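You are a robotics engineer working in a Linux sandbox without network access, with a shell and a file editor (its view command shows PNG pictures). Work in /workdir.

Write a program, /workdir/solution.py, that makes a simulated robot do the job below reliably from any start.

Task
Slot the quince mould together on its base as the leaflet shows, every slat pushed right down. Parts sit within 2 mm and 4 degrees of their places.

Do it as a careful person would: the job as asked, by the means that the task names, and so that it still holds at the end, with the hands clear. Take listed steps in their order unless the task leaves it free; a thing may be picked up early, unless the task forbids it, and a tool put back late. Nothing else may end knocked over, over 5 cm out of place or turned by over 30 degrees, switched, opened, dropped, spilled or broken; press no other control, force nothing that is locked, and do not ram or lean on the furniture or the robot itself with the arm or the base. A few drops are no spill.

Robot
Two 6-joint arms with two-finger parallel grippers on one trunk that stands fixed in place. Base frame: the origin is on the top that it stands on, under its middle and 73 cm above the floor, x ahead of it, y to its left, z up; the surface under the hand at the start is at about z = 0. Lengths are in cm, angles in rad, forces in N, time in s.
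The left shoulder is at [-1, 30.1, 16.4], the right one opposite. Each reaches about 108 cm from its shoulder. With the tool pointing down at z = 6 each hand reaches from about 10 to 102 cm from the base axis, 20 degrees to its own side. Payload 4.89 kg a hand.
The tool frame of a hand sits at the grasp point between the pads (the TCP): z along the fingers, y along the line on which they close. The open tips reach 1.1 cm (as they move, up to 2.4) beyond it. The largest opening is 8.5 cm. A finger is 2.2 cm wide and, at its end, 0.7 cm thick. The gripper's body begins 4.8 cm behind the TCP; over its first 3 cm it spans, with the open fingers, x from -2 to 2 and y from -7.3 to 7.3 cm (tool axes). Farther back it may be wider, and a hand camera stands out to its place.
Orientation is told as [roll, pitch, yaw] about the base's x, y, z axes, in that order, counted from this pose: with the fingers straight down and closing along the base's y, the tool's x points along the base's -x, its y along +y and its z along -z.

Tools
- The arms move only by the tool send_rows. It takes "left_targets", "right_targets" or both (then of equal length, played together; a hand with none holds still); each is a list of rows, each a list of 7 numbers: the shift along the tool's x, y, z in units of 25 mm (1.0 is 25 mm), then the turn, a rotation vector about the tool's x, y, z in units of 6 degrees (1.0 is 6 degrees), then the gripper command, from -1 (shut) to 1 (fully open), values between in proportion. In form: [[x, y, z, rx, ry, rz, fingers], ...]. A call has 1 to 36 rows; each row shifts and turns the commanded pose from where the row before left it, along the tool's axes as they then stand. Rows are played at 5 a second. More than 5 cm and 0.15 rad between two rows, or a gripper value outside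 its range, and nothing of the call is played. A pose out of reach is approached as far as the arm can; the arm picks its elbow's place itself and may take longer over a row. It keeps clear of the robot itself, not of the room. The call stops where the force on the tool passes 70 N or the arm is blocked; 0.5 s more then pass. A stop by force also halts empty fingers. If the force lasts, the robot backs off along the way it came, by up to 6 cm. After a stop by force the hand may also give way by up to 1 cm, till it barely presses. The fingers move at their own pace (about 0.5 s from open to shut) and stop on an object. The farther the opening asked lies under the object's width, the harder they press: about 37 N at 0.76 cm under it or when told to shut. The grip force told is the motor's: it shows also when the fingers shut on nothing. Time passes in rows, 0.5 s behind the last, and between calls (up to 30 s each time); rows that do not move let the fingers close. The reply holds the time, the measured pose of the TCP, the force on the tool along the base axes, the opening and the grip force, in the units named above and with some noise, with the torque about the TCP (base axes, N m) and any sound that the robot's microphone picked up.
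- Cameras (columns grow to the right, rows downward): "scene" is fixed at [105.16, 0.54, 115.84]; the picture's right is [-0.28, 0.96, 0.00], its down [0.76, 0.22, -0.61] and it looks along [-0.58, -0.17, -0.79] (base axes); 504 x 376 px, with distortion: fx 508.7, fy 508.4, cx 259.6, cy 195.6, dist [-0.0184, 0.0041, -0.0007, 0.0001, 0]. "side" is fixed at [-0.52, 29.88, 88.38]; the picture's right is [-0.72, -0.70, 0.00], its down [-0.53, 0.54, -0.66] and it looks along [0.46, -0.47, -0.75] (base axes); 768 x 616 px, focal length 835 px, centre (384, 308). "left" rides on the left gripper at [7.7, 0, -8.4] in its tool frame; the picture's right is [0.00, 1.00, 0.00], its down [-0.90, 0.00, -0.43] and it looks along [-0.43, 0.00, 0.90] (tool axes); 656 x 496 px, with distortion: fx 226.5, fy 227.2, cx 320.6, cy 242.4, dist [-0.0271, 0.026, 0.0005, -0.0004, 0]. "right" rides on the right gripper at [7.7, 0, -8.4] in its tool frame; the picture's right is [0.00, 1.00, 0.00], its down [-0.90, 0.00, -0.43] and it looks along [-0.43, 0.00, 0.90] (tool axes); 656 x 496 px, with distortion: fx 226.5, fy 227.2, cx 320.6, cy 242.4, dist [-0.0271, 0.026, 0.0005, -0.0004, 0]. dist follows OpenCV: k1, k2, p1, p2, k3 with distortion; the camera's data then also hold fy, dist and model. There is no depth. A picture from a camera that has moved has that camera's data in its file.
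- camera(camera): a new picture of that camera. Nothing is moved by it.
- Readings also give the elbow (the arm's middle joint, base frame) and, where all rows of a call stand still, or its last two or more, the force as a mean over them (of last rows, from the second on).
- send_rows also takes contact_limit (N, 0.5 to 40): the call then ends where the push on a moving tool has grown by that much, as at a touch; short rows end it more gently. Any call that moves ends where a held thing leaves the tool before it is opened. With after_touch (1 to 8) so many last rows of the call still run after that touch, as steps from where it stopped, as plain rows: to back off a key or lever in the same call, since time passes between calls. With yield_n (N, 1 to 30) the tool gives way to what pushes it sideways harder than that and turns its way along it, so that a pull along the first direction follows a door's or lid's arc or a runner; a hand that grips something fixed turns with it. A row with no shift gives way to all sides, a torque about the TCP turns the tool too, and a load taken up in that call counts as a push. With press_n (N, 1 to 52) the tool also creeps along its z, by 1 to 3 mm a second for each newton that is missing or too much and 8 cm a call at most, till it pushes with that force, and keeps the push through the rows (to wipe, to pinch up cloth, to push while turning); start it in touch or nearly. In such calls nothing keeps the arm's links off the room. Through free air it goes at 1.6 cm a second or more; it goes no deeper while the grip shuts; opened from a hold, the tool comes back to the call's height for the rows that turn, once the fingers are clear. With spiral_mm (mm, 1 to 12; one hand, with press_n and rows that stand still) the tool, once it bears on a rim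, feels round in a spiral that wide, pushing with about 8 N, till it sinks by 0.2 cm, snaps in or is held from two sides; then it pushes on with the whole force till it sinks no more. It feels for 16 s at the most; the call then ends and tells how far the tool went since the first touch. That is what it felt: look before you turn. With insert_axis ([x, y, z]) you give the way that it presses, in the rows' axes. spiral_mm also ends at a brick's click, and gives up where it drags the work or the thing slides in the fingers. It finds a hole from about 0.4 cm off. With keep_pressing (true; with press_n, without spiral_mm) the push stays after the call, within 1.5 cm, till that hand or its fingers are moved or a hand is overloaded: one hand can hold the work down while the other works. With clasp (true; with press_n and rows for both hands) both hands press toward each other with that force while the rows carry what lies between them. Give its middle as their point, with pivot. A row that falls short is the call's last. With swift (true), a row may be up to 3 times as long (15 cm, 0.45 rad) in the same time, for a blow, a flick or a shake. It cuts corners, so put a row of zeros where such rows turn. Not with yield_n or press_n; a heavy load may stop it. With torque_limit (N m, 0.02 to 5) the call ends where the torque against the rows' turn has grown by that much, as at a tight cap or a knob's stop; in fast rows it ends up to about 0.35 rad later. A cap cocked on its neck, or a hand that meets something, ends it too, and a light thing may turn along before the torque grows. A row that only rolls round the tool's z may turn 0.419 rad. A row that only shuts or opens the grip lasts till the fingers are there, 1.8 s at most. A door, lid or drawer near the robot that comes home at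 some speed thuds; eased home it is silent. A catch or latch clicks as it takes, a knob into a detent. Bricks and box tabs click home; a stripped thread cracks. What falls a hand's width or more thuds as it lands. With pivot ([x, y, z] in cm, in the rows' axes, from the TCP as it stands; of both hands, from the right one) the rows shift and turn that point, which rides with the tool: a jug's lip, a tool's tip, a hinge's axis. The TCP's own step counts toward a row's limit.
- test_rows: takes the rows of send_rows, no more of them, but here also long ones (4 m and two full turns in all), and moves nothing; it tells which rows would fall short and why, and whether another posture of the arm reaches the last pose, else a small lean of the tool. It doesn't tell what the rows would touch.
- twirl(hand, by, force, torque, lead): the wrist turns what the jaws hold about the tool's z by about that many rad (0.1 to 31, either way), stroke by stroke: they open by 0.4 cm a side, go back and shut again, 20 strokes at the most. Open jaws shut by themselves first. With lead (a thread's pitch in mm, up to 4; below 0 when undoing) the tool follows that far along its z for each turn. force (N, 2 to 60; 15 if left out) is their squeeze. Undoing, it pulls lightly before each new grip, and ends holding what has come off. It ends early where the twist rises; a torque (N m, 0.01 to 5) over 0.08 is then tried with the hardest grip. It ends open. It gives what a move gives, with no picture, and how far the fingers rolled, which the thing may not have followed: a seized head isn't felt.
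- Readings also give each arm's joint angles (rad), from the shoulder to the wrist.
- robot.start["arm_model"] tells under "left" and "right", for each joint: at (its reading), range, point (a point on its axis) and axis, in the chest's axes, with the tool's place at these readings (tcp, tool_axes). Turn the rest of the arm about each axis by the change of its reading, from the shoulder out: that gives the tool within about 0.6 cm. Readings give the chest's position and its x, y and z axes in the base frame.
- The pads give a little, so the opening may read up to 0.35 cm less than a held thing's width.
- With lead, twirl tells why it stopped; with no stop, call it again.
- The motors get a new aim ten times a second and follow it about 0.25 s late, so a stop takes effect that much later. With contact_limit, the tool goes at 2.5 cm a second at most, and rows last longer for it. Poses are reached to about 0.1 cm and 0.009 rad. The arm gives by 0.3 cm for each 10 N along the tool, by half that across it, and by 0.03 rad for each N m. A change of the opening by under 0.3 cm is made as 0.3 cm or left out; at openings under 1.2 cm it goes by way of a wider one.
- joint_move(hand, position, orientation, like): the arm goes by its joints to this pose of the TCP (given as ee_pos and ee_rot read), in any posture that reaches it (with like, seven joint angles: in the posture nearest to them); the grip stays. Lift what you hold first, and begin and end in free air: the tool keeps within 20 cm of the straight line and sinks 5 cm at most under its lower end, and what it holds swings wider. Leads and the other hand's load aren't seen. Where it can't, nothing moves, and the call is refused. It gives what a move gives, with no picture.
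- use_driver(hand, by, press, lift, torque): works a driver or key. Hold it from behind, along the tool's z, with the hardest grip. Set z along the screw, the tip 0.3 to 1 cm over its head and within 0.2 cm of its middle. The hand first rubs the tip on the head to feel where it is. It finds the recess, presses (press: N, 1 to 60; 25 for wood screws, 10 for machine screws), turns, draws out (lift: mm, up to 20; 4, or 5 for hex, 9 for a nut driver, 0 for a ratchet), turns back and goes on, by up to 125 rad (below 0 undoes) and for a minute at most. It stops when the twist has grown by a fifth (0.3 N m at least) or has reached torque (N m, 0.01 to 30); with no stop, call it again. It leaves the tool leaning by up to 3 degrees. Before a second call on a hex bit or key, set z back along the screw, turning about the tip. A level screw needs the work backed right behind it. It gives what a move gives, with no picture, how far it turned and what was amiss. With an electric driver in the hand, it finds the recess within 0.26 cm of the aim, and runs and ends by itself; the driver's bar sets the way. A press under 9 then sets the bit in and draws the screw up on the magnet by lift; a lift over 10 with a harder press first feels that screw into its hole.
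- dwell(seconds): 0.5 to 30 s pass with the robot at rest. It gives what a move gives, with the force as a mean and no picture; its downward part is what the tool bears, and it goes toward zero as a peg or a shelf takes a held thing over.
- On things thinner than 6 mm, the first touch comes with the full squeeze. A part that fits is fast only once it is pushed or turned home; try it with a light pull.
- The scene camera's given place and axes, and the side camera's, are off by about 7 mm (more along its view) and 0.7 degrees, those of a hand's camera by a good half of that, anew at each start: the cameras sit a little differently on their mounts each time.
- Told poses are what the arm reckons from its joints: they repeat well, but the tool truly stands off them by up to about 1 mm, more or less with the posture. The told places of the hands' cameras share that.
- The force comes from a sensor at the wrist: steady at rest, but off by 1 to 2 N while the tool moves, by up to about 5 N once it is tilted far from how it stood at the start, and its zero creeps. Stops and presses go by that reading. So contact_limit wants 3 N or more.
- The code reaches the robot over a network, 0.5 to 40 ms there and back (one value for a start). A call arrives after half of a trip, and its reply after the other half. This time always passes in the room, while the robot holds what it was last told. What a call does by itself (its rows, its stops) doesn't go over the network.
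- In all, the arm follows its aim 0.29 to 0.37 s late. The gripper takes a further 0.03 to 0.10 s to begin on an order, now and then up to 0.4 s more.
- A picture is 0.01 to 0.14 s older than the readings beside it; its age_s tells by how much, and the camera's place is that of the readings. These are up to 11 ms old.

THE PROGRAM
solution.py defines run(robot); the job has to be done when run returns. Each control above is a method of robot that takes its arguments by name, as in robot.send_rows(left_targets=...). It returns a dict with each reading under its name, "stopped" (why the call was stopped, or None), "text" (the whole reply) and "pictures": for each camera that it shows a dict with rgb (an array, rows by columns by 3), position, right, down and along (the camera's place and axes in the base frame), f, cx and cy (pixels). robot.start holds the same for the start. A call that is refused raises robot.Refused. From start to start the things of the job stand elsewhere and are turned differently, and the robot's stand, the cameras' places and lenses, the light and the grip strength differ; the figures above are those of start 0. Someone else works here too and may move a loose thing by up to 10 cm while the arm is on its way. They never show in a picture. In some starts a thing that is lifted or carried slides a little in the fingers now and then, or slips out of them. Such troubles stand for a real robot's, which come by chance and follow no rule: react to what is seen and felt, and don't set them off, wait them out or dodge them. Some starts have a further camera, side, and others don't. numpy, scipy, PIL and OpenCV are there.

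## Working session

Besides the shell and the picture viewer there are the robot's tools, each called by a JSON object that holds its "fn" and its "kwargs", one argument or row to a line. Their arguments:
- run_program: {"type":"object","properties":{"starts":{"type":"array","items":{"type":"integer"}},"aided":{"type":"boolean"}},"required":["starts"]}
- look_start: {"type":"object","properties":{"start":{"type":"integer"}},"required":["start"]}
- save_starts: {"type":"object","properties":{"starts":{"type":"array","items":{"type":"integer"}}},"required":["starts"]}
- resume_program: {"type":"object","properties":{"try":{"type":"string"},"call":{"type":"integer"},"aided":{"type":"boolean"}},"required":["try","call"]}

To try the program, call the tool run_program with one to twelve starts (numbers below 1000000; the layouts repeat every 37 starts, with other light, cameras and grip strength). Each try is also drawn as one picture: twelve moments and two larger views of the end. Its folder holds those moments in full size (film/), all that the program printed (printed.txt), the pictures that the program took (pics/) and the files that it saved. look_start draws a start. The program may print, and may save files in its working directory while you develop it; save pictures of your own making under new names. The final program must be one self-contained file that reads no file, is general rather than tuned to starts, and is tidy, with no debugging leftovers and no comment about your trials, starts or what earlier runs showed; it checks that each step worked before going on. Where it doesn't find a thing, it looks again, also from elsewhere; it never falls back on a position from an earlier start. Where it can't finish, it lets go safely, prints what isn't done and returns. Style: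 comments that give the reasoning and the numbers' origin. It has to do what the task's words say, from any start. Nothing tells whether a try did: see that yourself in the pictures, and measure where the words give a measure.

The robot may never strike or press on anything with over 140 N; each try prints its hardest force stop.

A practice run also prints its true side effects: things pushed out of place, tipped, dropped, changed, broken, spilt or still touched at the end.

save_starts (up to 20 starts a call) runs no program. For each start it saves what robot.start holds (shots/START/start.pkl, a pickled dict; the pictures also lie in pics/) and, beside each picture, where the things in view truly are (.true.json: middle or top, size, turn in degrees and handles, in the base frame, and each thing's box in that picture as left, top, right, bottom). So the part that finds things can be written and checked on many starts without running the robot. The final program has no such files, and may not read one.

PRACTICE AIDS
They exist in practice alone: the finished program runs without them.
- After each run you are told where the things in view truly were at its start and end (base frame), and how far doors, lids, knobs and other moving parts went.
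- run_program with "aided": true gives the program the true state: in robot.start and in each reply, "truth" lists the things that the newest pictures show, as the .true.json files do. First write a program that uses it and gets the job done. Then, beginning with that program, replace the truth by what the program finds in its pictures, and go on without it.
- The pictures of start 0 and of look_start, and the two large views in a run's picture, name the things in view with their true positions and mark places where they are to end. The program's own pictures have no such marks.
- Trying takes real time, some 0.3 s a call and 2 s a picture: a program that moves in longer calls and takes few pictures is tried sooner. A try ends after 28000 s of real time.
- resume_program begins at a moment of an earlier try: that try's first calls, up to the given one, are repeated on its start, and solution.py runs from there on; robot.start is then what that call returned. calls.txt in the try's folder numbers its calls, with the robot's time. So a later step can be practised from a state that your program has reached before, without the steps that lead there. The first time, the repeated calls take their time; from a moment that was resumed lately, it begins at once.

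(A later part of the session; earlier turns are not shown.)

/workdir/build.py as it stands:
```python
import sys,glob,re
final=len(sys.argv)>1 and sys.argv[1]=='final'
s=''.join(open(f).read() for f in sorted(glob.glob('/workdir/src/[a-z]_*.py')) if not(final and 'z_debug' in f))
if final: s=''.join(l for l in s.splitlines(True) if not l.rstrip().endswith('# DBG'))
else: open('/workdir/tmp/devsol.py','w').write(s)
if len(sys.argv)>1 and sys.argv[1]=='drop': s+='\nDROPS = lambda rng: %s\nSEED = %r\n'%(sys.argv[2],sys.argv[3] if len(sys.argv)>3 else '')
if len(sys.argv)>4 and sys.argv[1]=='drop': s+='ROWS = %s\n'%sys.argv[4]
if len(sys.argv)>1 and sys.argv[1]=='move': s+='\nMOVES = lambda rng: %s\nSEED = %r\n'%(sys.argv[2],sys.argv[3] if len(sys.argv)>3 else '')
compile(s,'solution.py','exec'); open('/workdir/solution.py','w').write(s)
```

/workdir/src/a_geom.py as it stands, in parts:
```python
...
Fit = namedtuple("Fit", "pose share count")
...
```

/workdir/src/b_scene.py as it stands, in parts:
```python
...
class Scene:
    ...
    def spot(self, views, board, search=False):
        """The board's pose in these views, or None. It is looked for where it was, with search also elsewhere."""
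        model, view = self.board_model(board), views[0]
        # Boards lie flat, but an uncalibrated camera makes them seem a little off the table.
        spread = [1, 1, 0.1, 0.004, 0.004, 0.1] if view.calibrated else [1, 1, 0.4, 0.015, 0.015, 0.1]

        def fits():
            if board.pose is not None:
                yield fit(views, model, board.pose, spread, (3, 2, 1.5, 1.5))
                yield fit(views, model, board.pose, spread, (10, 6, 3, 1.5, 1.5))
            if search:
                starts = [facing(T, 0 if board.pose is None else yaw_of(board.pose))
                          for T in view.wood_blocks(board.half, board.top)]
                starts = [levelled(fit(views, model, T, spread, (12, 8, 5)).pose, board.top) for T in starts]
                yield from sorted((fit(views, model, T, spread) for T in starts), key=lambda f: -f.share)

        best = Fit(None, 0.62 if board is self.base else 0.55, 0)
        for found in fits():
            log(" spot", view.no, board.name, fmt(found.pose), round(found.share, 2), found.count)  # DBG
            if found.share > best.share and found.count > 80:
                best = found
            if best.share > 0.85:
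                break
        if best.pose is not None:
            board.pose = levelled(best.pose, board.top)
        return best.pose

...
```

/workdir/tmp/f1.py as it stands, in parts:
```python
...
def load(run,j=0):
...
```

```bash
cd /workdir && sed -n 1,290p src/e_task.py
```

```text
# ------------------------------------------------------------------ the job
class Job:
    def __init__(self, robot):
        self.left, self.right = self.arms = Arm(robot, "left"), Arm(robot, "right")
        self.scene = Scene()
        self.base = self.scene.base
        self.inspected = True  # nothing has happened to the mould since it was last looked over
        self.setbacks = 0
        self.chance = np.random.default_rng(0)

    def other(self, arm):
        return self.right if arm is self.left else self.left

    def free_arms(self, y):
        """The arms that hold nothing, the one on this side first."""
        return [arm for arm in self.arms[::1 if y > -10 else -1] if arm.held is None]

    def obstacles(self, without=None):
        table = box((-50, 150), (-100, 100), (-10, 0))
        return self.scene.boxes(without) + [table, self.left.foot, self.right.foot]

    def look(self, arm):
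        """A picture, with a check on the held part. Light changes its score by up to 30 %; a slide halves it."""
        view = arm.look()
        part = arm.held
        if part is not None:
            score, part.grasp = InHand(view, part).near(view.hand @ part.grasp)
            part.sure &= score > 0.7 * part.score
            log(" grasp", view.no, fmt(part.grasp), round(score, 2), "w", arm.read("grip_width"))  # DBG
            view.boxes.append(part.box(view.hand @ part.grasp))
        return view

    # -------------------------------------------------------------- finding the boards
    def survey(self, arm, board):
        """Look for the board from high up, from several places."""
        x, y = (30, 0) if board is self.base else (30, 22 * arm.sign)
        if board.pose is not None:
            x, y = board.pose[:2, 3]
        for dx, dy, yaw in ((0, 0, 0), (-5, 10, 0.5), (-5, -10, -0.5), (4, 20, 0), (4, -20, 0), (-9, 0, 0)):
            goal = at(np.clip(x, 28, 34) + dx, y + dy * arm.sign, SURVEY_Z, yaw * arm.sign)
            if arm.reaches(arm.route(goal, SURVEY_Z)):
                arm.travel(goal, SURVEY_Z)
                if self.scene.spot([self.look(arm)], board, search=True) is not None:
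                    return
        raise Setback(f"the {board.name} was not found")

    def calibrate(self, arm):
        """Find how the hand's camera truly sits, from four views of the base that have to agree."""
        self.other(arm).park()
        self.survey(arm, self.base)
        seen = []
        for yaw, dy in ((-1.3, 0), (0, 5), (0, -5), (1.3, 0)):
            arm.travel(at(*self.base.pose[:2, 3], CARRY_Z, yaw) @ at(3, dy))
            view = arm.look()
            T = self.scene.spot([view], self.base, search=True)
            if T is None:
                raise Setback("the base was lost from sight")
            T = fit([view], self.scene.board_model(self.base), T, [1, 1, 1, 0.1, 0.1, 0.1], (1.5, 1.5)).pose
            seen.append((view, inv(view.camera) @ T))

        def miss(x):
            # Each term over what it may be off: 0.2 mm and 1.5 mrad a view, 4 mm and 10 mrad the mount.
            to_base = inv(self.base.pose @ at(*x[6:]))
            each = [twist(to_base @ view.told @ pose(x[:3], x[3:6]) @ T) / np.repeat([0.02, 0.0015], 3) for view, T in seen]
            return np.r_[np.concatenate(each), x[:3] / 0.4, x[3:6] / 0.01, x[8] / 0.02]

        found = least_squares(miss, np.zeros(10), x_scale="jac")
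        log("calib", arm.side, found.x, np.abs(found.fun).max())  # DBG
        if np.abs(found.fun).max() > 5:
            raise Setback("the views of the base disagree")
        arm.eye_error = pose(found.x[:3], found.x[3:6])
        self.base.pose = levelled(self.base.pose @ at(*found.x[6:]), BASE_TOP)
        self.scene.spot_leaflet([view for view, _ in seen])

    # -------------------------------------------------------------- taking a part from its holder
    def choose_hold(self, part):
        """An arm and a grasp that reach the part. Close to an arm's foot, the hand has to lean outward."""
        T = facing(part.holder.pose @ part.slot)
        for arm in self.free_arms(part.holder.pose[1, 3]):
            self.other(arm).park()
            for lean in (0, 0.15, 0.3):
                grasp = pitched(-lean) @ part.hold
                goal = T @ inv(grasp)
                if arm.reaches(arm.route(goal, CARRY_Z)):
                    return arm, grasp
        raise Setback(f"no arm reaches the {part.name}")

    def take(self, part):
        holder = part.holder
        arm, grasp = self.choose_hold(part)

        def goal():
            return facing(holder.pose @ part.slot) @ inv(grasp)

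        aimed = goal()
        arm.travel(at(z=5) @ aimed, opening=part.thickness + 2.0)
        if self.scene.spot([arm.look()], holder) is None:
            self.survey(arm, holder)
        if norm(goal()[:3, 3] - aimed[:3, 3]) > 1 or abs(arm.aim[2, 3] - aimed[2, 3] - 5) > 1:
            raise Setback(f"the {holder.name} has moved")
        arm.go(at(z=3.5) @ goal())
        arm.go(goal(), step=0.25, contact_limit=6)
        view = arm.look()
        T = facing(holder.pose @ part.slot)
        found = self.scene.stands_at([view], part, T)
        log(" part", view.no, fmt(inv(T) @ found.pose), round(found.share, 2), found.count)  # DBG
        if found.share < 0.3:
            part.lose(T)
            raise Setback(f"the {part.name} is not in its slot")
        # Closing stands the part upright in the middle of the fingers.
        grasp = at(y=-(inv(view.hand) @ T)[1, 3]) @ inv(view.hand) @ T
        self.close_on(arm, part, Hold(grasp, part.thickness, 0, True, 0))
        view = arm.look(free=False)
        part.score, part.grasp = InHand(view, part).near(view.hand @ grasp)
        log(" grasp", view.no, fmt(part.grasp), round(part.score, 2), "w", arm.read("grip_width"))  # DBG
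        part.sure = True
        arm.go(at(z=1.6) @ arm.aim, step=0.4)

    def close_on(self, arm, part, hold):
        """The pads give a little, so the opening may read up to 0.35 less than the width between them."""
        before = arm.opening
        if not -0.35 < arm.set_fingers(0) - hold.width < 0.25:
            log("  missed", arm.read("grip_width"), hold.width)  # DBG
            arm.set_fingers(before)
            if part.where != "hand":
                part.lose(arm.aim)
            raise Setback(f"the fingers missed the {part.name}")
        arm.held, part.where = part, "hand"
        part.grasp, part.width, part.ready = hold.grasp, hold.width, hold.ready
        part.sure, part.misses = False, 0

    # -------------------------------------------------------------- setting a part in
    def feel_grasp(self, arm, part, seat):
        """Find out how a part that may have slid sits in the fingers.

        The hand's camera sees it edge on, and tells its depth and slope badly. So it is pressed on something
        flat, where 2 N turn it level: a rail on the base beside its groove, a slat aslant across the rails.
        The picture then has to tell only its place along its length.
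        """
        if part.is_rail:
            flat = seat @ at(0, 1.3, GROOVE_DEPTH)
        else:
            flat = aslant(at(*self.base.pose[:2, 3], seat[2, 3] + part.height, yaw_of(seat)), 0.5)
        goal = flat @ inv(part.grasp)
        arm.travel(at(z=4) @ goal)
        if arm.move(at(z=-1.5) @ goal, step=0.3, contact_limit=9):
            raise Setback(f"the {part.name} met nothing below it")
        view = arm.look(free=False)
        hand = InHand(view, part)  # DBG
        level = levelled(view.hand @ part.grasp, flat[2, 3])
        log("FEEL", part.name, view.no, "was", fmt(part.grasp), "level", fmt(inv(view.hand) @ level), arm.read("wrist_force"))  # DBG
        part.score, part.grasp = InHand(view, part).along(level)
        hand.along(level); log("  felt", fmt(part.grasp), round(part.score, 2), [(round(G[0, 3], 2), round(s, 2)) for s, G in hand.all])  # DBG
        part.sure = True

    def missed(self, part, how):
        """The setback of a part that did not go in. Its grasp is felt anew before the next try."""
        part.sure, part.misses = False, part.misses + 1
        return Setback(f"the {part.name} {how}")

    def line_up(self, arm, part, offset, point, tolerance):
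        """Bring the held part to offset from its seat, and this point of it to within tolerance.

        Each picture shows both the part and the base, so the camera's own error drops out. The arm
        lands at random within 0.5 mm of its aim, so it backs off and lands anew till it is close enough.
        """
        for yaw in (0, np.pi):
            seat = facing(self.base.pose @ part.place, yaw)
            if arm.reaches(arm.route(seat @ inv(part.grasp), CARRY_Z)):
                break
        else:
            raise Setback(f"the {arm.side} arm does not reach the place of the {part.name}")

        def wanted():
            return facing(self.base.pose @ part.place, yaw_of(seat)) @ offset

        def approach(goal):
            arm.travel(at(z=max(3, CARRY_Z - goal[2, 3])) @ goal)

        approach(wanted() @ inv(part.grasp))
        for _ in range(14):
            view = self.look(arm)
            seen = self.scene.spot([view], self.base)
            if seen is None:
                self.survey(arm, self.base)
                raise Setback("the base has moved")
            if not part.sure:
                self.feel_grasp(arm, part, wanted() @ inv(offset))
                approach(wanted() @ inv(part.grasp))
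                continue
            target = at(z=np.clip(seen[2, 3] - BASE_TOP, -0.1, 0.1)) @ wanted()
            goal = target @ inv(part.grasp)
            error = apply(inv(target) @ view.hand @ part.grasp, point) - point
            turn = twist(inv(goal) @ view.hand)[3:]
            log(" err", error, turn)  # DBG
            if np.abs(turn).max() < 0.007:
                if (np.abs(error) < tolerance).all():
                    return
                goal[:3, :3] = arm.aim[:3, :3]
                goal[:3, 3] = view.hand[:3, 3] - target[:3, :3] @ error
            if norm(error[:2]) > 1.5:
                approach(goal)
            else:
                arm.go(at(0.4, 0.4, 0.8) @ goal, goal, rest=1)
        raise Setback(f"the {part.name} could not be lined up")

    def height_over_seat(self, arm, part):
        return (arm.measured() @ part.grasp)[2, 3] - BASE_TOP - MOULD_HEIGHT

    def set_rail(self, arm, part):
        """A groove has 1.2 mm of play and no lead-in. So the rail's near corner goes in first, slides
        to the groove's end, and the rest follows like a blade of scissors, guided by the groove's sides."""
        slope, inset = 0.045, 0.3
        corner = pose((-part.length / 2, 0, -part.height))
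        hover = corner @ pose((inset, DITHER[part.misses], GROOVE_DEPTH + 0.4), (0, -slope, 0)) @ inv(corner)
        self.line_up(arm, part, hover, corner[:3, 3], (0.1, 0.025, 0.1))
        free = arm.force()
        along = (arm.aim @ part.grasp)[:3, 0] * (1, 1, 0)

        def bears(limit):
            load = arm.force() - free
            log("  load", load, round(load @ along, 1))  # DBG
            return load[2] > limit

        # A rail's end gives 1 mm for each 1.4 N, so one that lies on the rim shows 3 N or more.
        arm.go(at(z=-0.8) @ arm.aim, step=0.2)
        if bears(1.8):
            raise self.missed(part, "met the groove's rim")
        for shift in (inset + 0.12, 0.15, 0.15, 0.15):
            arm.go(pose(-shift * along) @ arm.aim, step=0.2)
            load = arm.force() - free
            log("  slid", load, round(load @ along, 1))  # DBG
            if load @ along > 1.2:
                break
        pivot = part.grasp @ corner
        arm.go(at(z=-0.05) @ arm.aim @ pivot @ pitched(slope) @ inv(pivot), step=0.12)
        if bears(2.5):
            raise self.missed(part, "met the groove's rim with its far end")
        arm.move(pose(0.06 * along - (0, 0, 0.7)) @ arm.aim, step=0.15, contact_limit=7)
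        log("  down", round(self.height_over_seat(arm, part), 2))  # DBG
        if self.height_over_seat(arm, part) > GROOVE_DEPTH / 2:
            raise self.missed(part, "did not go down")
        self.scene.shift_rail(part, -PLAY * np.sign(along @ self.base.pose[:3, 0]))

    def set_slat(self, arm, part):
        """The notches' bevels take up 2 mm. Past them, a slat that binds is let go and pushed home after."""
        self.line_up(arm, part, at(z=part.height + 0.9), np.array([0, 0, -part.height]), (0.08, 0.06, 0.2))
        arm.move(at(z=-part.height - 1.3) @ arm.aim, step=0.3, contact_limit=9)
        log("  down", round(self.height_over_seat(arm, part), 2))  # DBG
        if self.height_over_seat(arm, part) > MOULD_HEIGHT - NOTCH_DEPTH - BEVEL / 2:
            self.inspected = False
            raise self.missed(part, "did not enter the notches")

    def let_go(self, arm, part):
        arm.held, part.where, part.lean = None, "base", np.eye(4)
        arm.set_fingers(part.thickness + 1.2)
        arm.go(at(z=BASE_TOP + MOULD_HEIGHT + TIP + 2.5 - arm.aim[2, 3]) @ arm.aim, step=1.5, rest=1)

    def push_home(self, arm, part):
        """Press a slat's middle with the shut fingertips. True if it is then flush with the rails.

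        The tips are set aslant, so that both bear on the slat and the seam between them does not lie along it.
        """
        top = aslant(facing(self.base.pose @ part.place, yaw_of(arm.aim)), np.pi / 4) @ at(z=TIP)
        arm.travel(at(z=2.5) @ top, 0, opening=0)
        for force in (12, 30):
            arm.move(at(z=-0.2 - force / 33) @ top, step=0.1, contact_limit=force)
            proud = arm.measured()[2, 3] - top[2, 3]
            log("  pushed", force, round(proud, 2), arm.read("wrist_force"))  # DBG
            if proud < 0.2:
                break
        arm.go(at(z=2.5) @ top, step=1.5, rest=1)
        return -0.15 < proud < 0.25

    def seated(self, views, part, tolerance=SEATED):
        """Whether the pictures show the part upright in its place, both ends down."""
        seat = self.base.pose @ part.place
        found = self.scene.stands_at(views, part, seat)
        log("SEATED?", part.name, [v.no for v in views], np.abs(apply(inv(seat) @ found.pose, [0, 0, 0])), round(found.share, 2), found.count)  # DBG
        return found.share > 0.4 and part.within(found.pose, seat, tolerance)

    def set_in(self, arm, part):
        self.other(arm).park()
        (self.set_rail if part.is_rail else self.set_slat)(arm, part)
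        self.let_go(arm, part)
        view = arm.look()
        self.scene.spot([view], self.base)
        if not (self.seated([view], part) if part.is_rail else self.push_home(arm, part)):
```

```bash
cd /workdir && sed -n 291,560p src/e_task.py; cat src/z_debug.py
```

```text
            part.lose(self.base.pose @ part.place)
            raise Setback(f"the {part.name} is not in its place")

    # -------------------------------------------------------------- after a fall
    def views_round(self, centre):
        """A free arm, and its pictures of a spot from six sides, with the fingers opened out of the way."""
        for arm in self.free_arms(centre[1]):
            self.other(arm).park()
            views = []
            for dx, dy, yaw in ((-7, -10, 0), (6, -5, 1.4), (-3, -3, 0.7), (-3, 3, -0.7), (6, 5, -1.4), (-7, 10, 0)):
                for back in (0, 5, -5):
                    goal = at(centre[0] + dx - back, centre[1] + dy, SEARCH_Z, yaw) @ at(-MOUNT[0, 3])
                    free = clearance(goal[None], whole_hand(MAX_OPENING), self.obstacles()) > 1
                    if free and arm.reaches(arm.route(goal, SEARCH_Z)):
                        arm.travel(goal, SEARCH_Z, opening=MAX_OPENING)
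                        views.append(arm.look())
                        break
            if len(views) >= 4:
                return arm, views
        return None, []

    def find(self, part):
        """Look for a loose part where it was lost, then round the boards and farther out."""
        centres = [part.near] + [board.pose[:2, 3] + (dx, 0) for dx in (0, -12) for board in (part.holder, self.base)]
        centres += [board.pose[:2, 3] + (0, 16 * np.sign(board.pose[1, 3])) for board in self.scene.boards[1:]]
        best, best_score, part.seen = None, 0.02, None
        for _ in range(len(centres) + 2):
            if not centres:
                break
            centre = centres.pop(0)
            arm, views = self.views_round(centre)
            if not views:
                continue
            state(self, part, views)  # DBG
            self.scene.review(views)
            guesses = [T @ at(z=z) for T in (self.base.pose @ part.place, part.holder.pose @ part.slot) for z in (0, 0.5)]
            T, score = Search(self.scene, views, part).best(guesses)
            log("FOUND", part.name, [v.no for v in views], fmt(T @ at(z=-part.height / 2)), round(score, 3))  # DBG
            if score > best_score:
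                best, best_score = T, score
                if norm(T[:2, 3] - centre) > 11:
                    centres.insert(0, T[:2, 3])
                    continue
            if best_score > 0.045:
                break
        if best is None:
            raise Trouble(f"the {part.name} was not found")
        part.seen, part.near = best, best[:2, 3]
        return best

    def by_cost(self, options, cost):
        """The cheapest first. A little chance in the order keeps a failed way from being tried for ever."""
        return sorted(options, key=lambda option: cost(option) + self.chance.uniform(0, 0.1 * self.setbacks))

    def pick_up(self, part, T):
        """Take the part as it lies, if there is room for the fingers."""
        def cost(option):
            # A hand on the part's edges reaches the meeting unturned if the top edge points to the other arm.
            arm, hold, Q, _ = option
            hand = Q @ inv(hold.grasp)
            return hold.cost + 0.7 * (hold.roll == arm.sign) + 0.15 * abs(yaw_of(hand)) - 0.005 * arm.sign * hand[1, 3]

        arms = self.free_arms(0)
        options = [(arm, *way) for way in free_holds(part, T, self.obstacles(without=part)) for arm in arms
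                   if way[0].ready or len(arms) == 2]
        for arm, hold, Q, opening in self.by_cost(options, cost)[:20]:
            self.other(arm).park()
            goal = Q @ inv(hold.grasp)
            if arm.reaches(arm.route(goal @ at(z=4), SEARCH_Z) + [goal]):
                log("PICK", arm.side, "roll", hold.roll, fmt(inv(hold.grasp)), "at", fmt(goal), opening, round(cost((arm, hold, Q, 0)), 2))  # DBG
                arm.travel(goal @ at(z=4), SEARCH_Z, opening=opening)
                arm.look()
                arm.go(goal @ at(z=3), goal, step=0.2, contact_limit=6)
                self.close_on(arm, part, hold)
                arm.go(goal @ at(z=3), step=0.4)
                return True
        return False

    def drag(self, part, T):
        """Slide the part clear of its neighbours. The pads grip wood better than wood does."""
        for _, hand, shift in self.by_cost(drags(part, T, self.obstacles(without=part)), lambda way: way[0])[:10]:
            for arm in self.free_arms(hand[1, 3]):
                self.other(arm).park()
                if arm.reaches(arm.route(hand, SEARCH_Z) + [pose(shift) @ hand]):
                    log("DRAG", arm.side, fmt(hand), shift)  # DBG
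                    arm.travel(at(z=2) @ hand, SEARCH_Z, opening=0)
                    arm.look()
                    arm.move(at(z=0.4) @ hand, step=0.2, contact_limit=4)
                    if arm.bear_down(4, 2.5):
                        log("  pressing", arm.force(), fmt(arm.aim))  # DBG
                        arm.move(pose(shift) @ arm.aim, step=0.4, contact_limit=12)
                        log("  dragged", arm.force(), fmt(arm.aim))  # DBG
                    arm.go(at(z=5) @ arm.aim, step=1)
                    part.lose(pose(shift) @ T)
                    return
        raise Trouble(f"the {part.name} lies where no hand can get at it")

    def retrieve(self, part):
        T, seat = self.find(part), self.base.pose @ part.place
        if part.within(T, seat, SEATED):
            part.where = "base"
            return
        if part is not self.scene.todo()[0] and part.within(T, part.holder.pose @ part.slot, LEANING):
            part.where = "holder"
            return
        self.inspected = False
        locked = part.is_rail and self.scene.rails_locked()
        if locked or (not part.is_rail and part.within(T, seat, PROUD)):
            arm = self.free_arms(T[1, 3])[0]
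            self.other(arm).park()
            if self.push_home(arm, part):
                part.where = "base"
                return
        if locked:
            raise Trouble(f"the {part.name} does not go down")
        if self.pick_up(part, T):
            return
        busy = [arm for arm in self.arms if arm.held is not None]
        if busy:  # It takes both hands to turn a part upright.
            self.put_down(busy[0])
            self.pick_up(part, T)
        else:
            self.drag(part, T)

    def hand_over(self, giver, part):
        taker = self.other(giver)
        taker.park()
        for _, T, hold, Q in self.by_cost(meetings(part, giver.sign), lambda way: way[0])[:20]:
            # The part is turned only once it is high above the base, clear of the leaflet.
            offer, goal = T @ inv(part.grasp), Q @ inv(hold.grasp)
            above = pose(offer[:3, 3] - giver.aim[:3, 3]) @ giver.aim
            way = giver.route(above, SEARCH_Z) + [offer]
            if not giver.reaches(way):
                continue
            giver.go(*way, rest=1)
            if not taker.reaches(taker.route(goal @ at(z=9), 0) + [goal]):
                continue
            log("MEET", giver.side, fmt(offer), "taker roll", hold.roll, fmt(inv(hold.grasp)), fmt(goal))  # DBG
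            taker.travel(goal @ at(z=9), 0, opening=hold.width + 3)
            giver.look()
            giver.go(offer)
            taker.look()
            taker.go(goal, step=0.3, contact_limit=6)
            self.close_on(taker, part, hold)
            log("  both", giver.force(), taker.force())  # DBG
            giver.held = None
            giver.set_fingers(giver.read("grip_width") + 2)
            giver.go(giver.aim @ at(z=9), step=1.5)
            giver.park()
            return
        raise Trouble(f"the {part.name} could not be passed to the other hand")

    def straighten(self, arm, rail):
        """Stand a rail that leans in its groove upright, by closing the fingers on it. True if it then is."""
        goal = facing(self.base.pose @ rail.place) @ inv(rail.hold)
        arm.travel(at(z=5) @ goal, opening=rail.thickness + 3)
        arm.look()
        arm.go(at(z=3.5) @ goal)
        arm.go(goal, step=0.25, contact_limit=6)
        arm.set_fingers(0)
        log("STRAIGHTEN", rail.name, arm.read("grip_width"), arm.read("wrist_force"))  # DBG
        self.let_go(arm, rail)
        return self.seated([arm.look()], rail)

    def inspect(self):
        """Look the mould over, since what falls on it may knock a rail aslant."""
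        placed = [part for part, _ in self.scene.standing_on(self.base)]
        if placed:
            arm, views = self.views_round(self.base.pose[:2, 3])
            if not views or self.scene.spot(views, self.base, search=True) is None:
                raise Setback("the base was lost from sight")
            for part in [part for part in placed if not self.seated(views, part)]:
                leans = part.is_rail and not self.scene.rails_locked() and self.seated(views, part, LEANING)
                if not (leans and self.straighten(arm, part)):
                    part.lose(self.base.pose @ part.place)
        self.inspected = True

    # -------------------------------------------------------------- the whole job
    def step(self):
        """Do the next thing that is due. False once all is done."""
        todo = self.scene.todo()
        loose = [part for part in todo if part.where == "loose"]
        holding = {arm.held: arm for arm in self.arms if arm.held is not None}
        due = [part for part in todo if part in holding and (part is todo[0] or part.is_rail)]
        for arm, holder in ((self.right, self.scene.boards[2]), (self.left, self.scene.boards[1])):
            if arm.eye_error is None:
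                self.calibrate(arm)
            if holder.pose is None:
                self.survey(arm, holder)
        if any(not part.ready for part in holding):
            part, arm = holding.popitem()
            self.hand_over(arm, part)
        elif loose and len(holding) < 2:
            self.retrieve(loose[-1])
        elif not self.inspected and len(holding) < 2:
            self.inspect()
        elif not todo:
            for arm in self.arms:
                arm.park()
            return False
        elif due and due[0].misses < len(DITHER):
            self.set_in(holding[due[0]], due[0])
            self.inspected &= len(todo) > 1
        elif due or len(holding) == 2:
            self.put_down(holding[(due or list(holding))[0]])
        else:
            self.take(todo[0])
        return True

    def back_out(self):
        """Draw the hands back along their fingers, an empty one first in case it is round a held part."""
        for arm in sorted(self.arms, key=lambda arm: arm.held is not None):
            if not arm.parked:
                with suppress(Setback):
                    arm.move(arm.aim @ at(z=6), step=1)

    def put_down(self, arm):
        """Lower a held part till it touches, let go of it and draw back.

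        It goes back into its slot if it is held upright, else to where it was found.
        """
        part = arm.held
        self.other(arm).park()
        if part is not None:
            if part.ready:
                goal = facing(part.holder.pose @ part.slot) @ inv(part.grasp)
            else:
                goal = facing(levelled(part.seen, TIP)) @ at(-part.grasp[0, 3])
            arm.travel(at(z=SEARCH_Z - goal[2, 3]) @ goal)
            arm.look()
            arm.move(at(z=-0.2) @ goal, step=0.3, contact_limit=5)
            arm.held = None
            part.lose(arm.aim)
            part.seen = arm.aim @ part.grasp
            arm.set_fingers(part.width + 1.5)
            arm.move(arm.aim @ at(z=6), step=1)
        arm.park()

    def run(self):
        for arm in self.arms:
            arm.rise(38, opening=0)
            arm.travel(arm.rest, 38)
        for _ in range(80):
            try:
                if not self.step():
                    return
            except Setback as setback:
                log("SETBACK", repr(setback))  # DBG
                self.setbacks += 1
                self.back_out()
                if self.setbacks > 20:
                    raise Trouble(setback) from setback
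        raise Trouble("too many tries")


def run(robot):
    job = Job(robot)
    try:
        job.run()
    except (Trouble, Setback) as trouble:
        for arm in job.arms:
            with suppress(Setback):
                job.put_down(arm)
        missing = [part.name for part in job.scene.todo()]
        print(f"Not done ({trouble}). Not in place: {', '.join(missing) or 'unknown'}.")
    finally:  # DBG
        dump()  # DBG

import pickle, random
np.set_printoptions(precision=3, suppress=True, linewidth=200)
SHOTS = []
LOG = []
STATES = []
def log(*a): LOG.append(" ".join(str(x) for x in a))
def fmt(T):
    return "(%.2f %.2f %.2f | %.1f %.1f %.1f)" % (*T[:3, 3], *np.degrees(Rotation.from_matrix(T[:3, :3]).as_euler("xyz")))
def shot(arm, picture):
    p = {k: v for k, v in picture.items() if k != "rgb"}
    p["png"] = cv2.imencode(".png", picture["rgb"])[1]
    SHOTS.append((arm.side, p, arm.eye_error, float(arm.read("grip_width")), arm.reply["clock"]))
    return len(SHOTS) - 1
def state(job, part, views):
    sc = job.scene
    STATES.append(dict(boards=[b.pose for b in sc.boards], where=[p.where for p in sc.parts], seen=[p.seen for p in sc.parts], lean=[p.lean for p in sc.parts], shot=views[0].no, n=len(views), part=sc.parts.index(part)))
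def dump():
    pickle.dump(SHOTS, open("shots.pkl", "wb")); pickle.dump(STATES, open("states.pkl", "wb")); open("log.txt", "w").write("\n".join(LOG) + "\n")
def note(arm):
    for k, v in arm.reply.items():
        if k not in ("truth", "pictures", "text", "stopped", "clock") and not k.startswith(("left_", "right_", "chest", "stopped", "head")) and "joints allow" not in k:
            log("NOTE", arm.reply["clock"], k[:60], str(v)[:110])
    if arm.reply["stopped"] and "as was asked" not in arm.reply["stopped"]: log("STOP", arm.reply["clock"], arm.reply["stopped"][:110])
def truth(arm, reply):
    if "truth" in reply:
        t = reply["truth"]; t = t["things"] if isinstance(t, dict) else t
        log("T", len(SHOTS), arm.reply["clock"], "hand", fmt(arm.measured()), [(q["name"], q["centre"], q.get("yaw"), q.get("tilt")) for q in t if "spinner" not in q["name"]])

# practice only: MOVES(rng) gives the numbers of the steps before which a board seems to have moved (my belief is shifted)
MOVES = None
_step = Job.step
def step(self):
    if MOVES is not None:
        if not hasattr(self, "n"):
            self.n = 0; self.rng = random.Random(str(self.left.robot.start["left_ee_pos"]) + SEED); self.plan = MOVES(self.rng)
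        if self.n in self.plan and self.left.eye_error is not None:
            todo = [p for p in self.scene.parts if p.where != "base"]
            board = self.base if not todo or todo[0].where == "hand" else todo[0].holder
            a, d = self.rng.uniform(0, 7), self.rng.uniform(1, 10)
            board.pose = at(d * np.cos(a), d * np.sin(a)) @ board.pose @ at(yaw=self.rng.uniform(-0.3, 0.3))
            log("DELIBERATE MOVE", board.name, round(d, 1), round(a, 1))
        self.n += 1
    return _step(self)
Job.step = step

# deliberate drops, for practice only: DROPS(rng) gives the numbers of the carries on which the fingers open
DROPS = None
ROWS = (4, 11)
_run = run
def run(robot):
    if DROPS is None: return _run(robot)
    rng = random.Random(str(robot.start["left_ee_pos"]) + str(robot.start["right_ee_pos"]) + SEED)
    plan = DROPS(rng); count = [0]; armed = [False]
    real = robot.send_rows
    class R:
        def __getattr__(self, k): return getattr(robot, k)
        def send_rows(self, **kw):
            key = [k for k in kw if k.endswith("_targets")][0]; rows = kw[key]
            if not armed[0]: return real(**kw)
            armed[0] = False
            n = min(rng.randint(*ROWS), len(rows) + 1)
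            log("DELIBERATE DROP at row", n, "of", len(rows))
            if n > len(rows): rows = rows + [[0] * 6 + [-1]] * 3; n += 2
            real(**{key: rows[:n - 1] + [r[:6] + [-0.55] for r in (rows + [[0] * 7] * 3)[n - 1:n + 2]]})
            r = dict(real(**{key: [[0] * 6 + [-1]] * 2})); r["stopped"] = "deliberate"
            return r
    travel = Arm.travel
    def hooked(self, goal, z=CARRY_Z, **how):
        import sys
        if self.held is not None and sys._getframe(1).f_code.co_name == "approach" and self.held not in carried:
            carried.append(self.held)
            armed[0] = len(carried) - 1 in plan
        return travel(self, goal, z, **how)
    carried = []
    Arm.travel = hooked
    _run(R())
```

```bash
cd /workdir && ls; ls tmp | head -80; ls start0/pics
```

```text
build.py
dbg.py
lib0.py
mont.py
pics
res.py
runs
shots
solution.py
src
start0
tmp
vis0.py
a.png
b.png
b_scene_grid.py
b_scene_half.py
c.png
c1.py
d.png
devsol.py
exp_reach.py
f1.py
f2.py
f3.py
f4.py
g1.py
g10.py
g2.py
g3.py
g3.txt
g4.py
g5.py
g6.py
g7.pkl
g7.py
g8.py
g9.py
p1.py
r1.py
sp.py
src_v1
src_v2
src_v3
sub.py
t1.py
t2.py
t3.py
t4.py
t5.py
t6.py
t7.py
t8.py
tab.py
000_left.json
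000_left.png
000_right.json
000_right.png
000_scene.json
000_scene.png
000_side.json
000_side.png
```

View /workdir/start0/pics/000_scene.png

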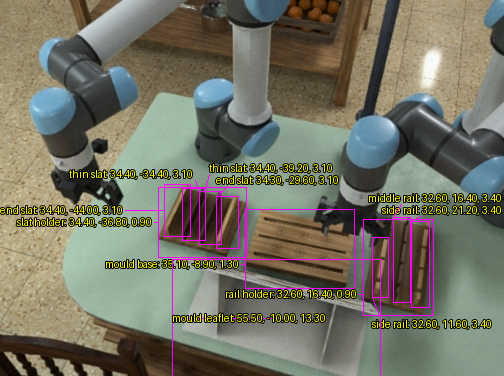

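View /workdir/start0/pics/000_side.png

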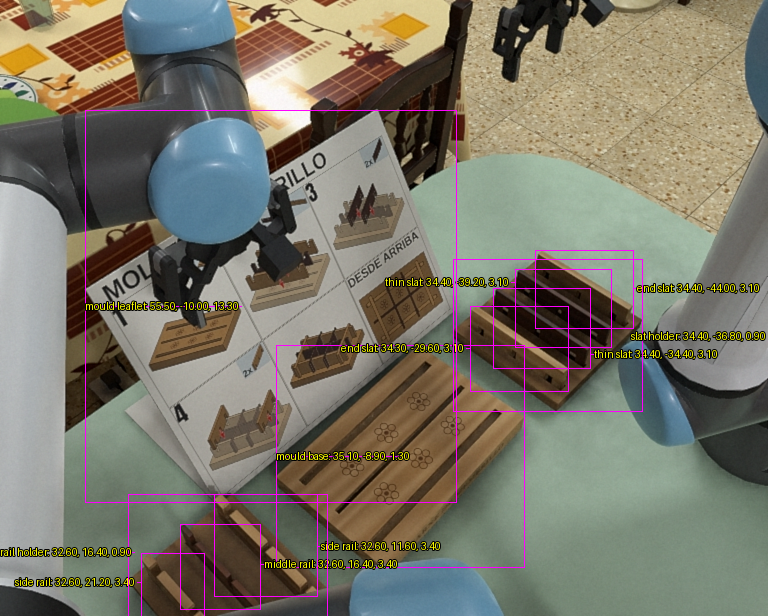

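```bash
cd /workdir && ls shots | head -50 | tr '\n' ' '; ls shots/*/pics/*side.png 2>/dev/null | head -40 | tr '\n' ' '; python3 - <<'E'
import glob,json
for f in sorted(glob.glob('shots/*/pics/*side.true.json'))[:40]:
    d=json.load(open(f)); t=d['things'] if isinstance(d,dict) else d
    for q in t:
        if 'leaflet' in q['name']: print(f, {k:q[k] for k in q if k in('box','centre')})
E
```

```text
0 1 10 11 12 13 14 15 16 17 18 19 2 20 21 22 23 24 25 26 27 28 29 3 30 31 32 33 34 35 36 4 5 6 7 8 9 shots/0/pics/000_side.png shots/1/pics/000_side.png shots/10/pics/000_side.png shots/11/pics/000_side.png shots/12/pics/000_side.png shots/13/pics/000_side.png shots/14/pics/000_side.png shots/15/pics/000_side.png shots/16/pics/000_side.png shots/17/pics/000_side.png shots/18/pics/000_side.png shots/19/pics/000_side.png shots/2/pics/000_side.png shots/20/pics/000_side.png shots/21/pics/000_side.png shots/22/pics/000_side.png shots/23/pics/000_side.png shots/24/pics/000_side.png shots/25/pics/000_side.png shots/26/pics/000_side.png shots/27/pics/000_side.png shots/28/pics/000_side.png shots/29/pics/000_side.png shots/3/pics/000_side.png shots/30/pics/000_side.png shots/31/pics/000_side.png shots/32/pics/000_side.png shots/33/pics/000_side.png shots/34/pics/000_side.png shots/35/pics/000_side.png shots/36/pics/000_side.png shots/4/pics/000_side.png shots/5/pics/000_side.png shots/6/pics/000_side.png shots/7/pics/000_side.png shots/8/pics/000_side.png shots/9/pics/000_side.png shots/0/pics/000_side.true.json {'centre': [55.5, -10.0, 13.3], 'box': [85, 110, 456, 502]}
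shots/1/pics/000_side.true.json {'centre': [56.2, -12.1, 13.3], 'box': [195, 165, 409, 351]}
shots/10/pics/000_side.true.json {'centre': [46.1, -13.7, 13.3], 'box': [150, 136, 303, 449]}
shots/11/pics/000_side.true.json {'centre': [55.8, -15.4, 13.3], 'box': [196, 63, 502, 292]}
shots/12/pics/000_side.true.json {'centre': [60.5, -10.0, 13.3], 'box': [344, 47, 656, 325]}
shots/13/pics/000_side.true.json {'centre': [55.5, -10.0, 13.3], 'box': [30, 166, 340, 539]}
shots/14/pics/000_side.true.json {'centre': [56.3, -11.3, 13.3], 'box': [179, 0, 512, 260]}
shots/15/pics/000_side.true.json {'centre': [55.5, -10.0, 13.3], 'box': [184, 95, 424, 338]}
shots/16/pics/000_side.true.json {'centre': [50.9, -11.9, 13.3], 'box': [358, 204, 493, 350]}
shots/17/pics/000_side.true.json {'centre': [56.0, -11.8, 13.3], 'box': [171, 64, 478, 282]}
shots/18/pics/000_side.true.json {'centre': [50.5, -10.0, 13.3], 'box': [0, 176, 328, 530]}
shots/19/pics/000_side.true.json {'centre': [61.2, -19.5, 13.3], 'box': [400, 340, 702, 616]}
shots/2/pics/000_side.true.json {'centre': [55.7, -9.3, 13.3], 'box': [136, 0, 481, 276]}
shots/20/pics/000_side.true.json {'centre': [56.3, -5.3, 13.3], 'box': [122, 67, 415, 348]}
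shots/21/pics/000_side.true.json {'centre': [55.5, -10.0, 13.3], 'box': [181, 120, 446, 334]}
shots/22/pics/000_side.true.json {'centre': [50.5, -10.0, 13.3], 'box': [46, 8, 407, 350]}
shots/23/pics/000_side.true.json {'centre': [56.2, -11.8, 13.3], 'box': [162, 0, 520, 232]}
shots/24/pics/000_side.true.json {'centre': [55.5, -10.0, 13.3], 'box': [190, 83, 454, 350]}
shots/25/pics/000_side.true.json {'centre': [55.5, -10.0, 13.3], 'box': [137, 113, 385, 368]}
shots/26/pics/000_side.true.json {'centre': [55.5, -11.5, 13.3], 'box': [151, 0, 503, 266]}
shots/27/pics/000_side.true.json {'centre': [56.2, -10.1, 13.3], 'box': [96, 0, 457, 272]}
shots/28/pics/000_side.true.json {'centre': [56.6, -7.9, 13.3], 'box': [141, 78, 440, 376]}
shots/29/pics/000_side.true.json {'centre': [55.5, -10.0, 13.3], 'box': [135, 112, 399, 345]}
shots/3/pics/000_side.true.json {'centre': [61.3, -8.5, 13.3], 'box': [91, 0, 345, 329]}
shots/30/pics/000_side.true.json {'centre': [55.5, -10.0, 13.3], 'box': [281, 100, 552, 342]}
shots/31/pics/000_side.true.json {'centre': [55.8, -8.1, 13.3], 'box': [166, 79, 441, 323]}
shots/32/pics/000_side.true.json {'centre': [56.3, -10.3, 13.3], 'box': [368, 154, 624, 424]}
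shots/33/pics/000_side.true.json {'centre': [55.9, -10.9, 13.3], 'box': [194, 25, 489, 286]}
shots/34/pics/000_side.true.json {'centre': [56.6, -5.2, 13.3], 'box': [361, 414, 768, 616]}
shots/35/pics/000_side.true.json {'centre': [50.5, -10.0, 13.3], 'box': [212, 71, 523, 273]}
shots/36/pics/000_side.true.json {'centre': [55.5, -10.0, 13.3], 'box': [207, 89, 446, 332]}
shots/4/pics/000_side.true.json {'centre': [55.9, -12.0, 13.3], 'box': [345, 142, 595, 353]}
shots/5/pics/000_side.true.json {'centre': [60.5, -10.0, 13.3], 'box': [0, 137, 320, 480]}
shots/6/pics/000_side.true.json {'centre': [55.5, -20.7, 13.3], 'box': [276, 64, 615, 263]}
shots/7/pics/000_side.true.json {'centre': [56.3, -8.7, 13.3], 'box': [382, 314, 703, 600]}
shots/8/pics/000_side.true.json {'centre': [51.4, -9.9, 13.3], 'box': [154, 105, 375, 350]}
shots/9/pics/000_side.true.json {'centre': [61.4, -10.0, 13.3], 'box': [216, 58, 471, 282]}
```

```bash
cd /workdir && python3 - <<'E'
import pickle,cv2,numpy as np
ims=[]
for s,b in ((2,(136,0,481,276)),(23,(162,0,520,240)),(27,(96,0,457,272)),(14,(179,0,512,260))):
    im=cv2.imread(f'shots/{s}/pics/000_side.png')[b[1]:b[3],b[0]:b[2]]
    im=cv2.resize(im,(860,640),interpolation=cv2.INTER_CUBIC); ims.append(im)
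cv2.imwrite('tmp/a.png',np.vstack([np.hstack(ims[:2]),np.hstack(ims[2:])]))
E
```

```text
(no output)
```

View /workdir/tmp/a.png

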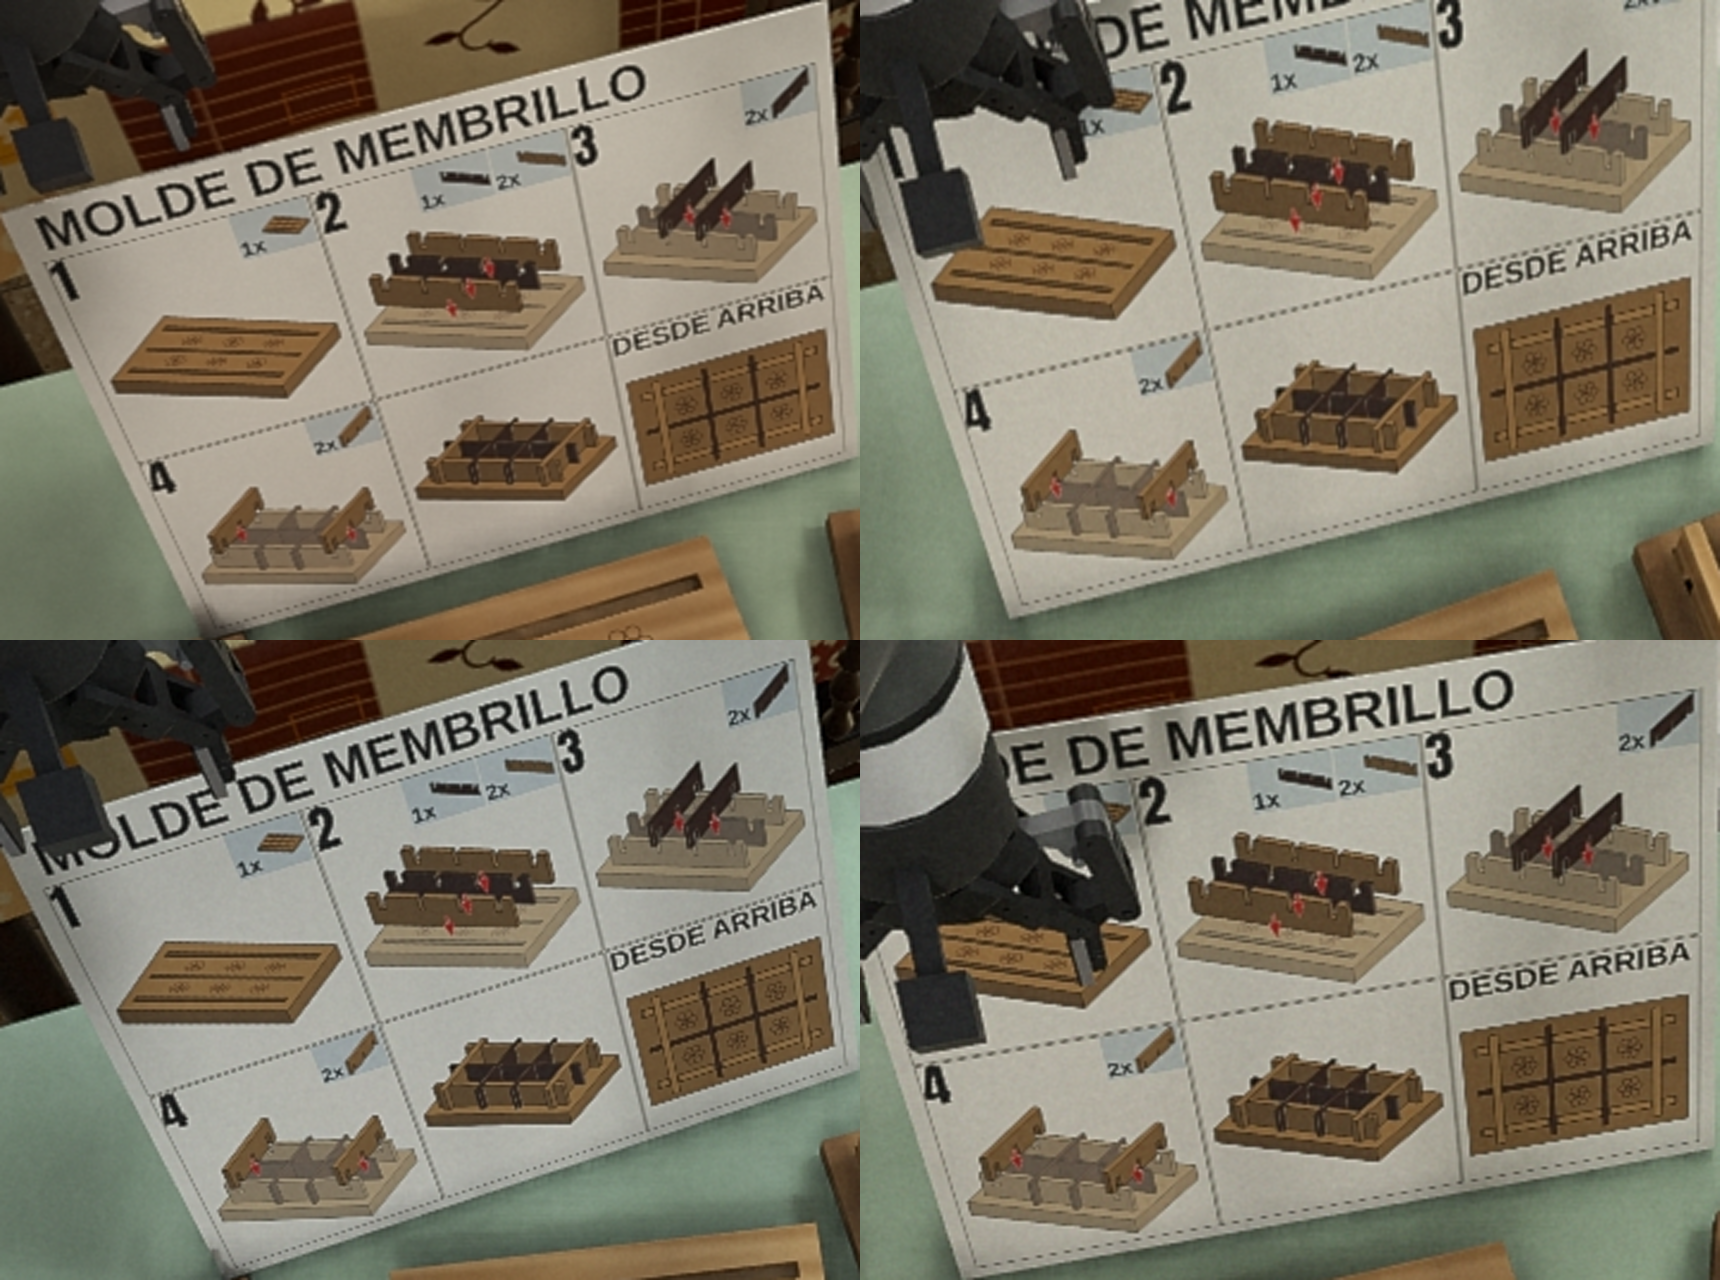

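```bash
cd /workdir && python3 - <<'E'
import sys; sys.path.insert(0,'tmp'); from sub import sub
sub('b_scene.py', """        best = Fit(None, 0.62 if board is self.base else 0.55, 0)
""", """        # A wrong fit can match half the edges in one view, but not in several at once.
        best = Fit(None, 0.45 if len(views) > 1 else 0.62 if board is self.base else 0.55, 0)
""")
E
python3 build.py
```

```text
(no output)
```

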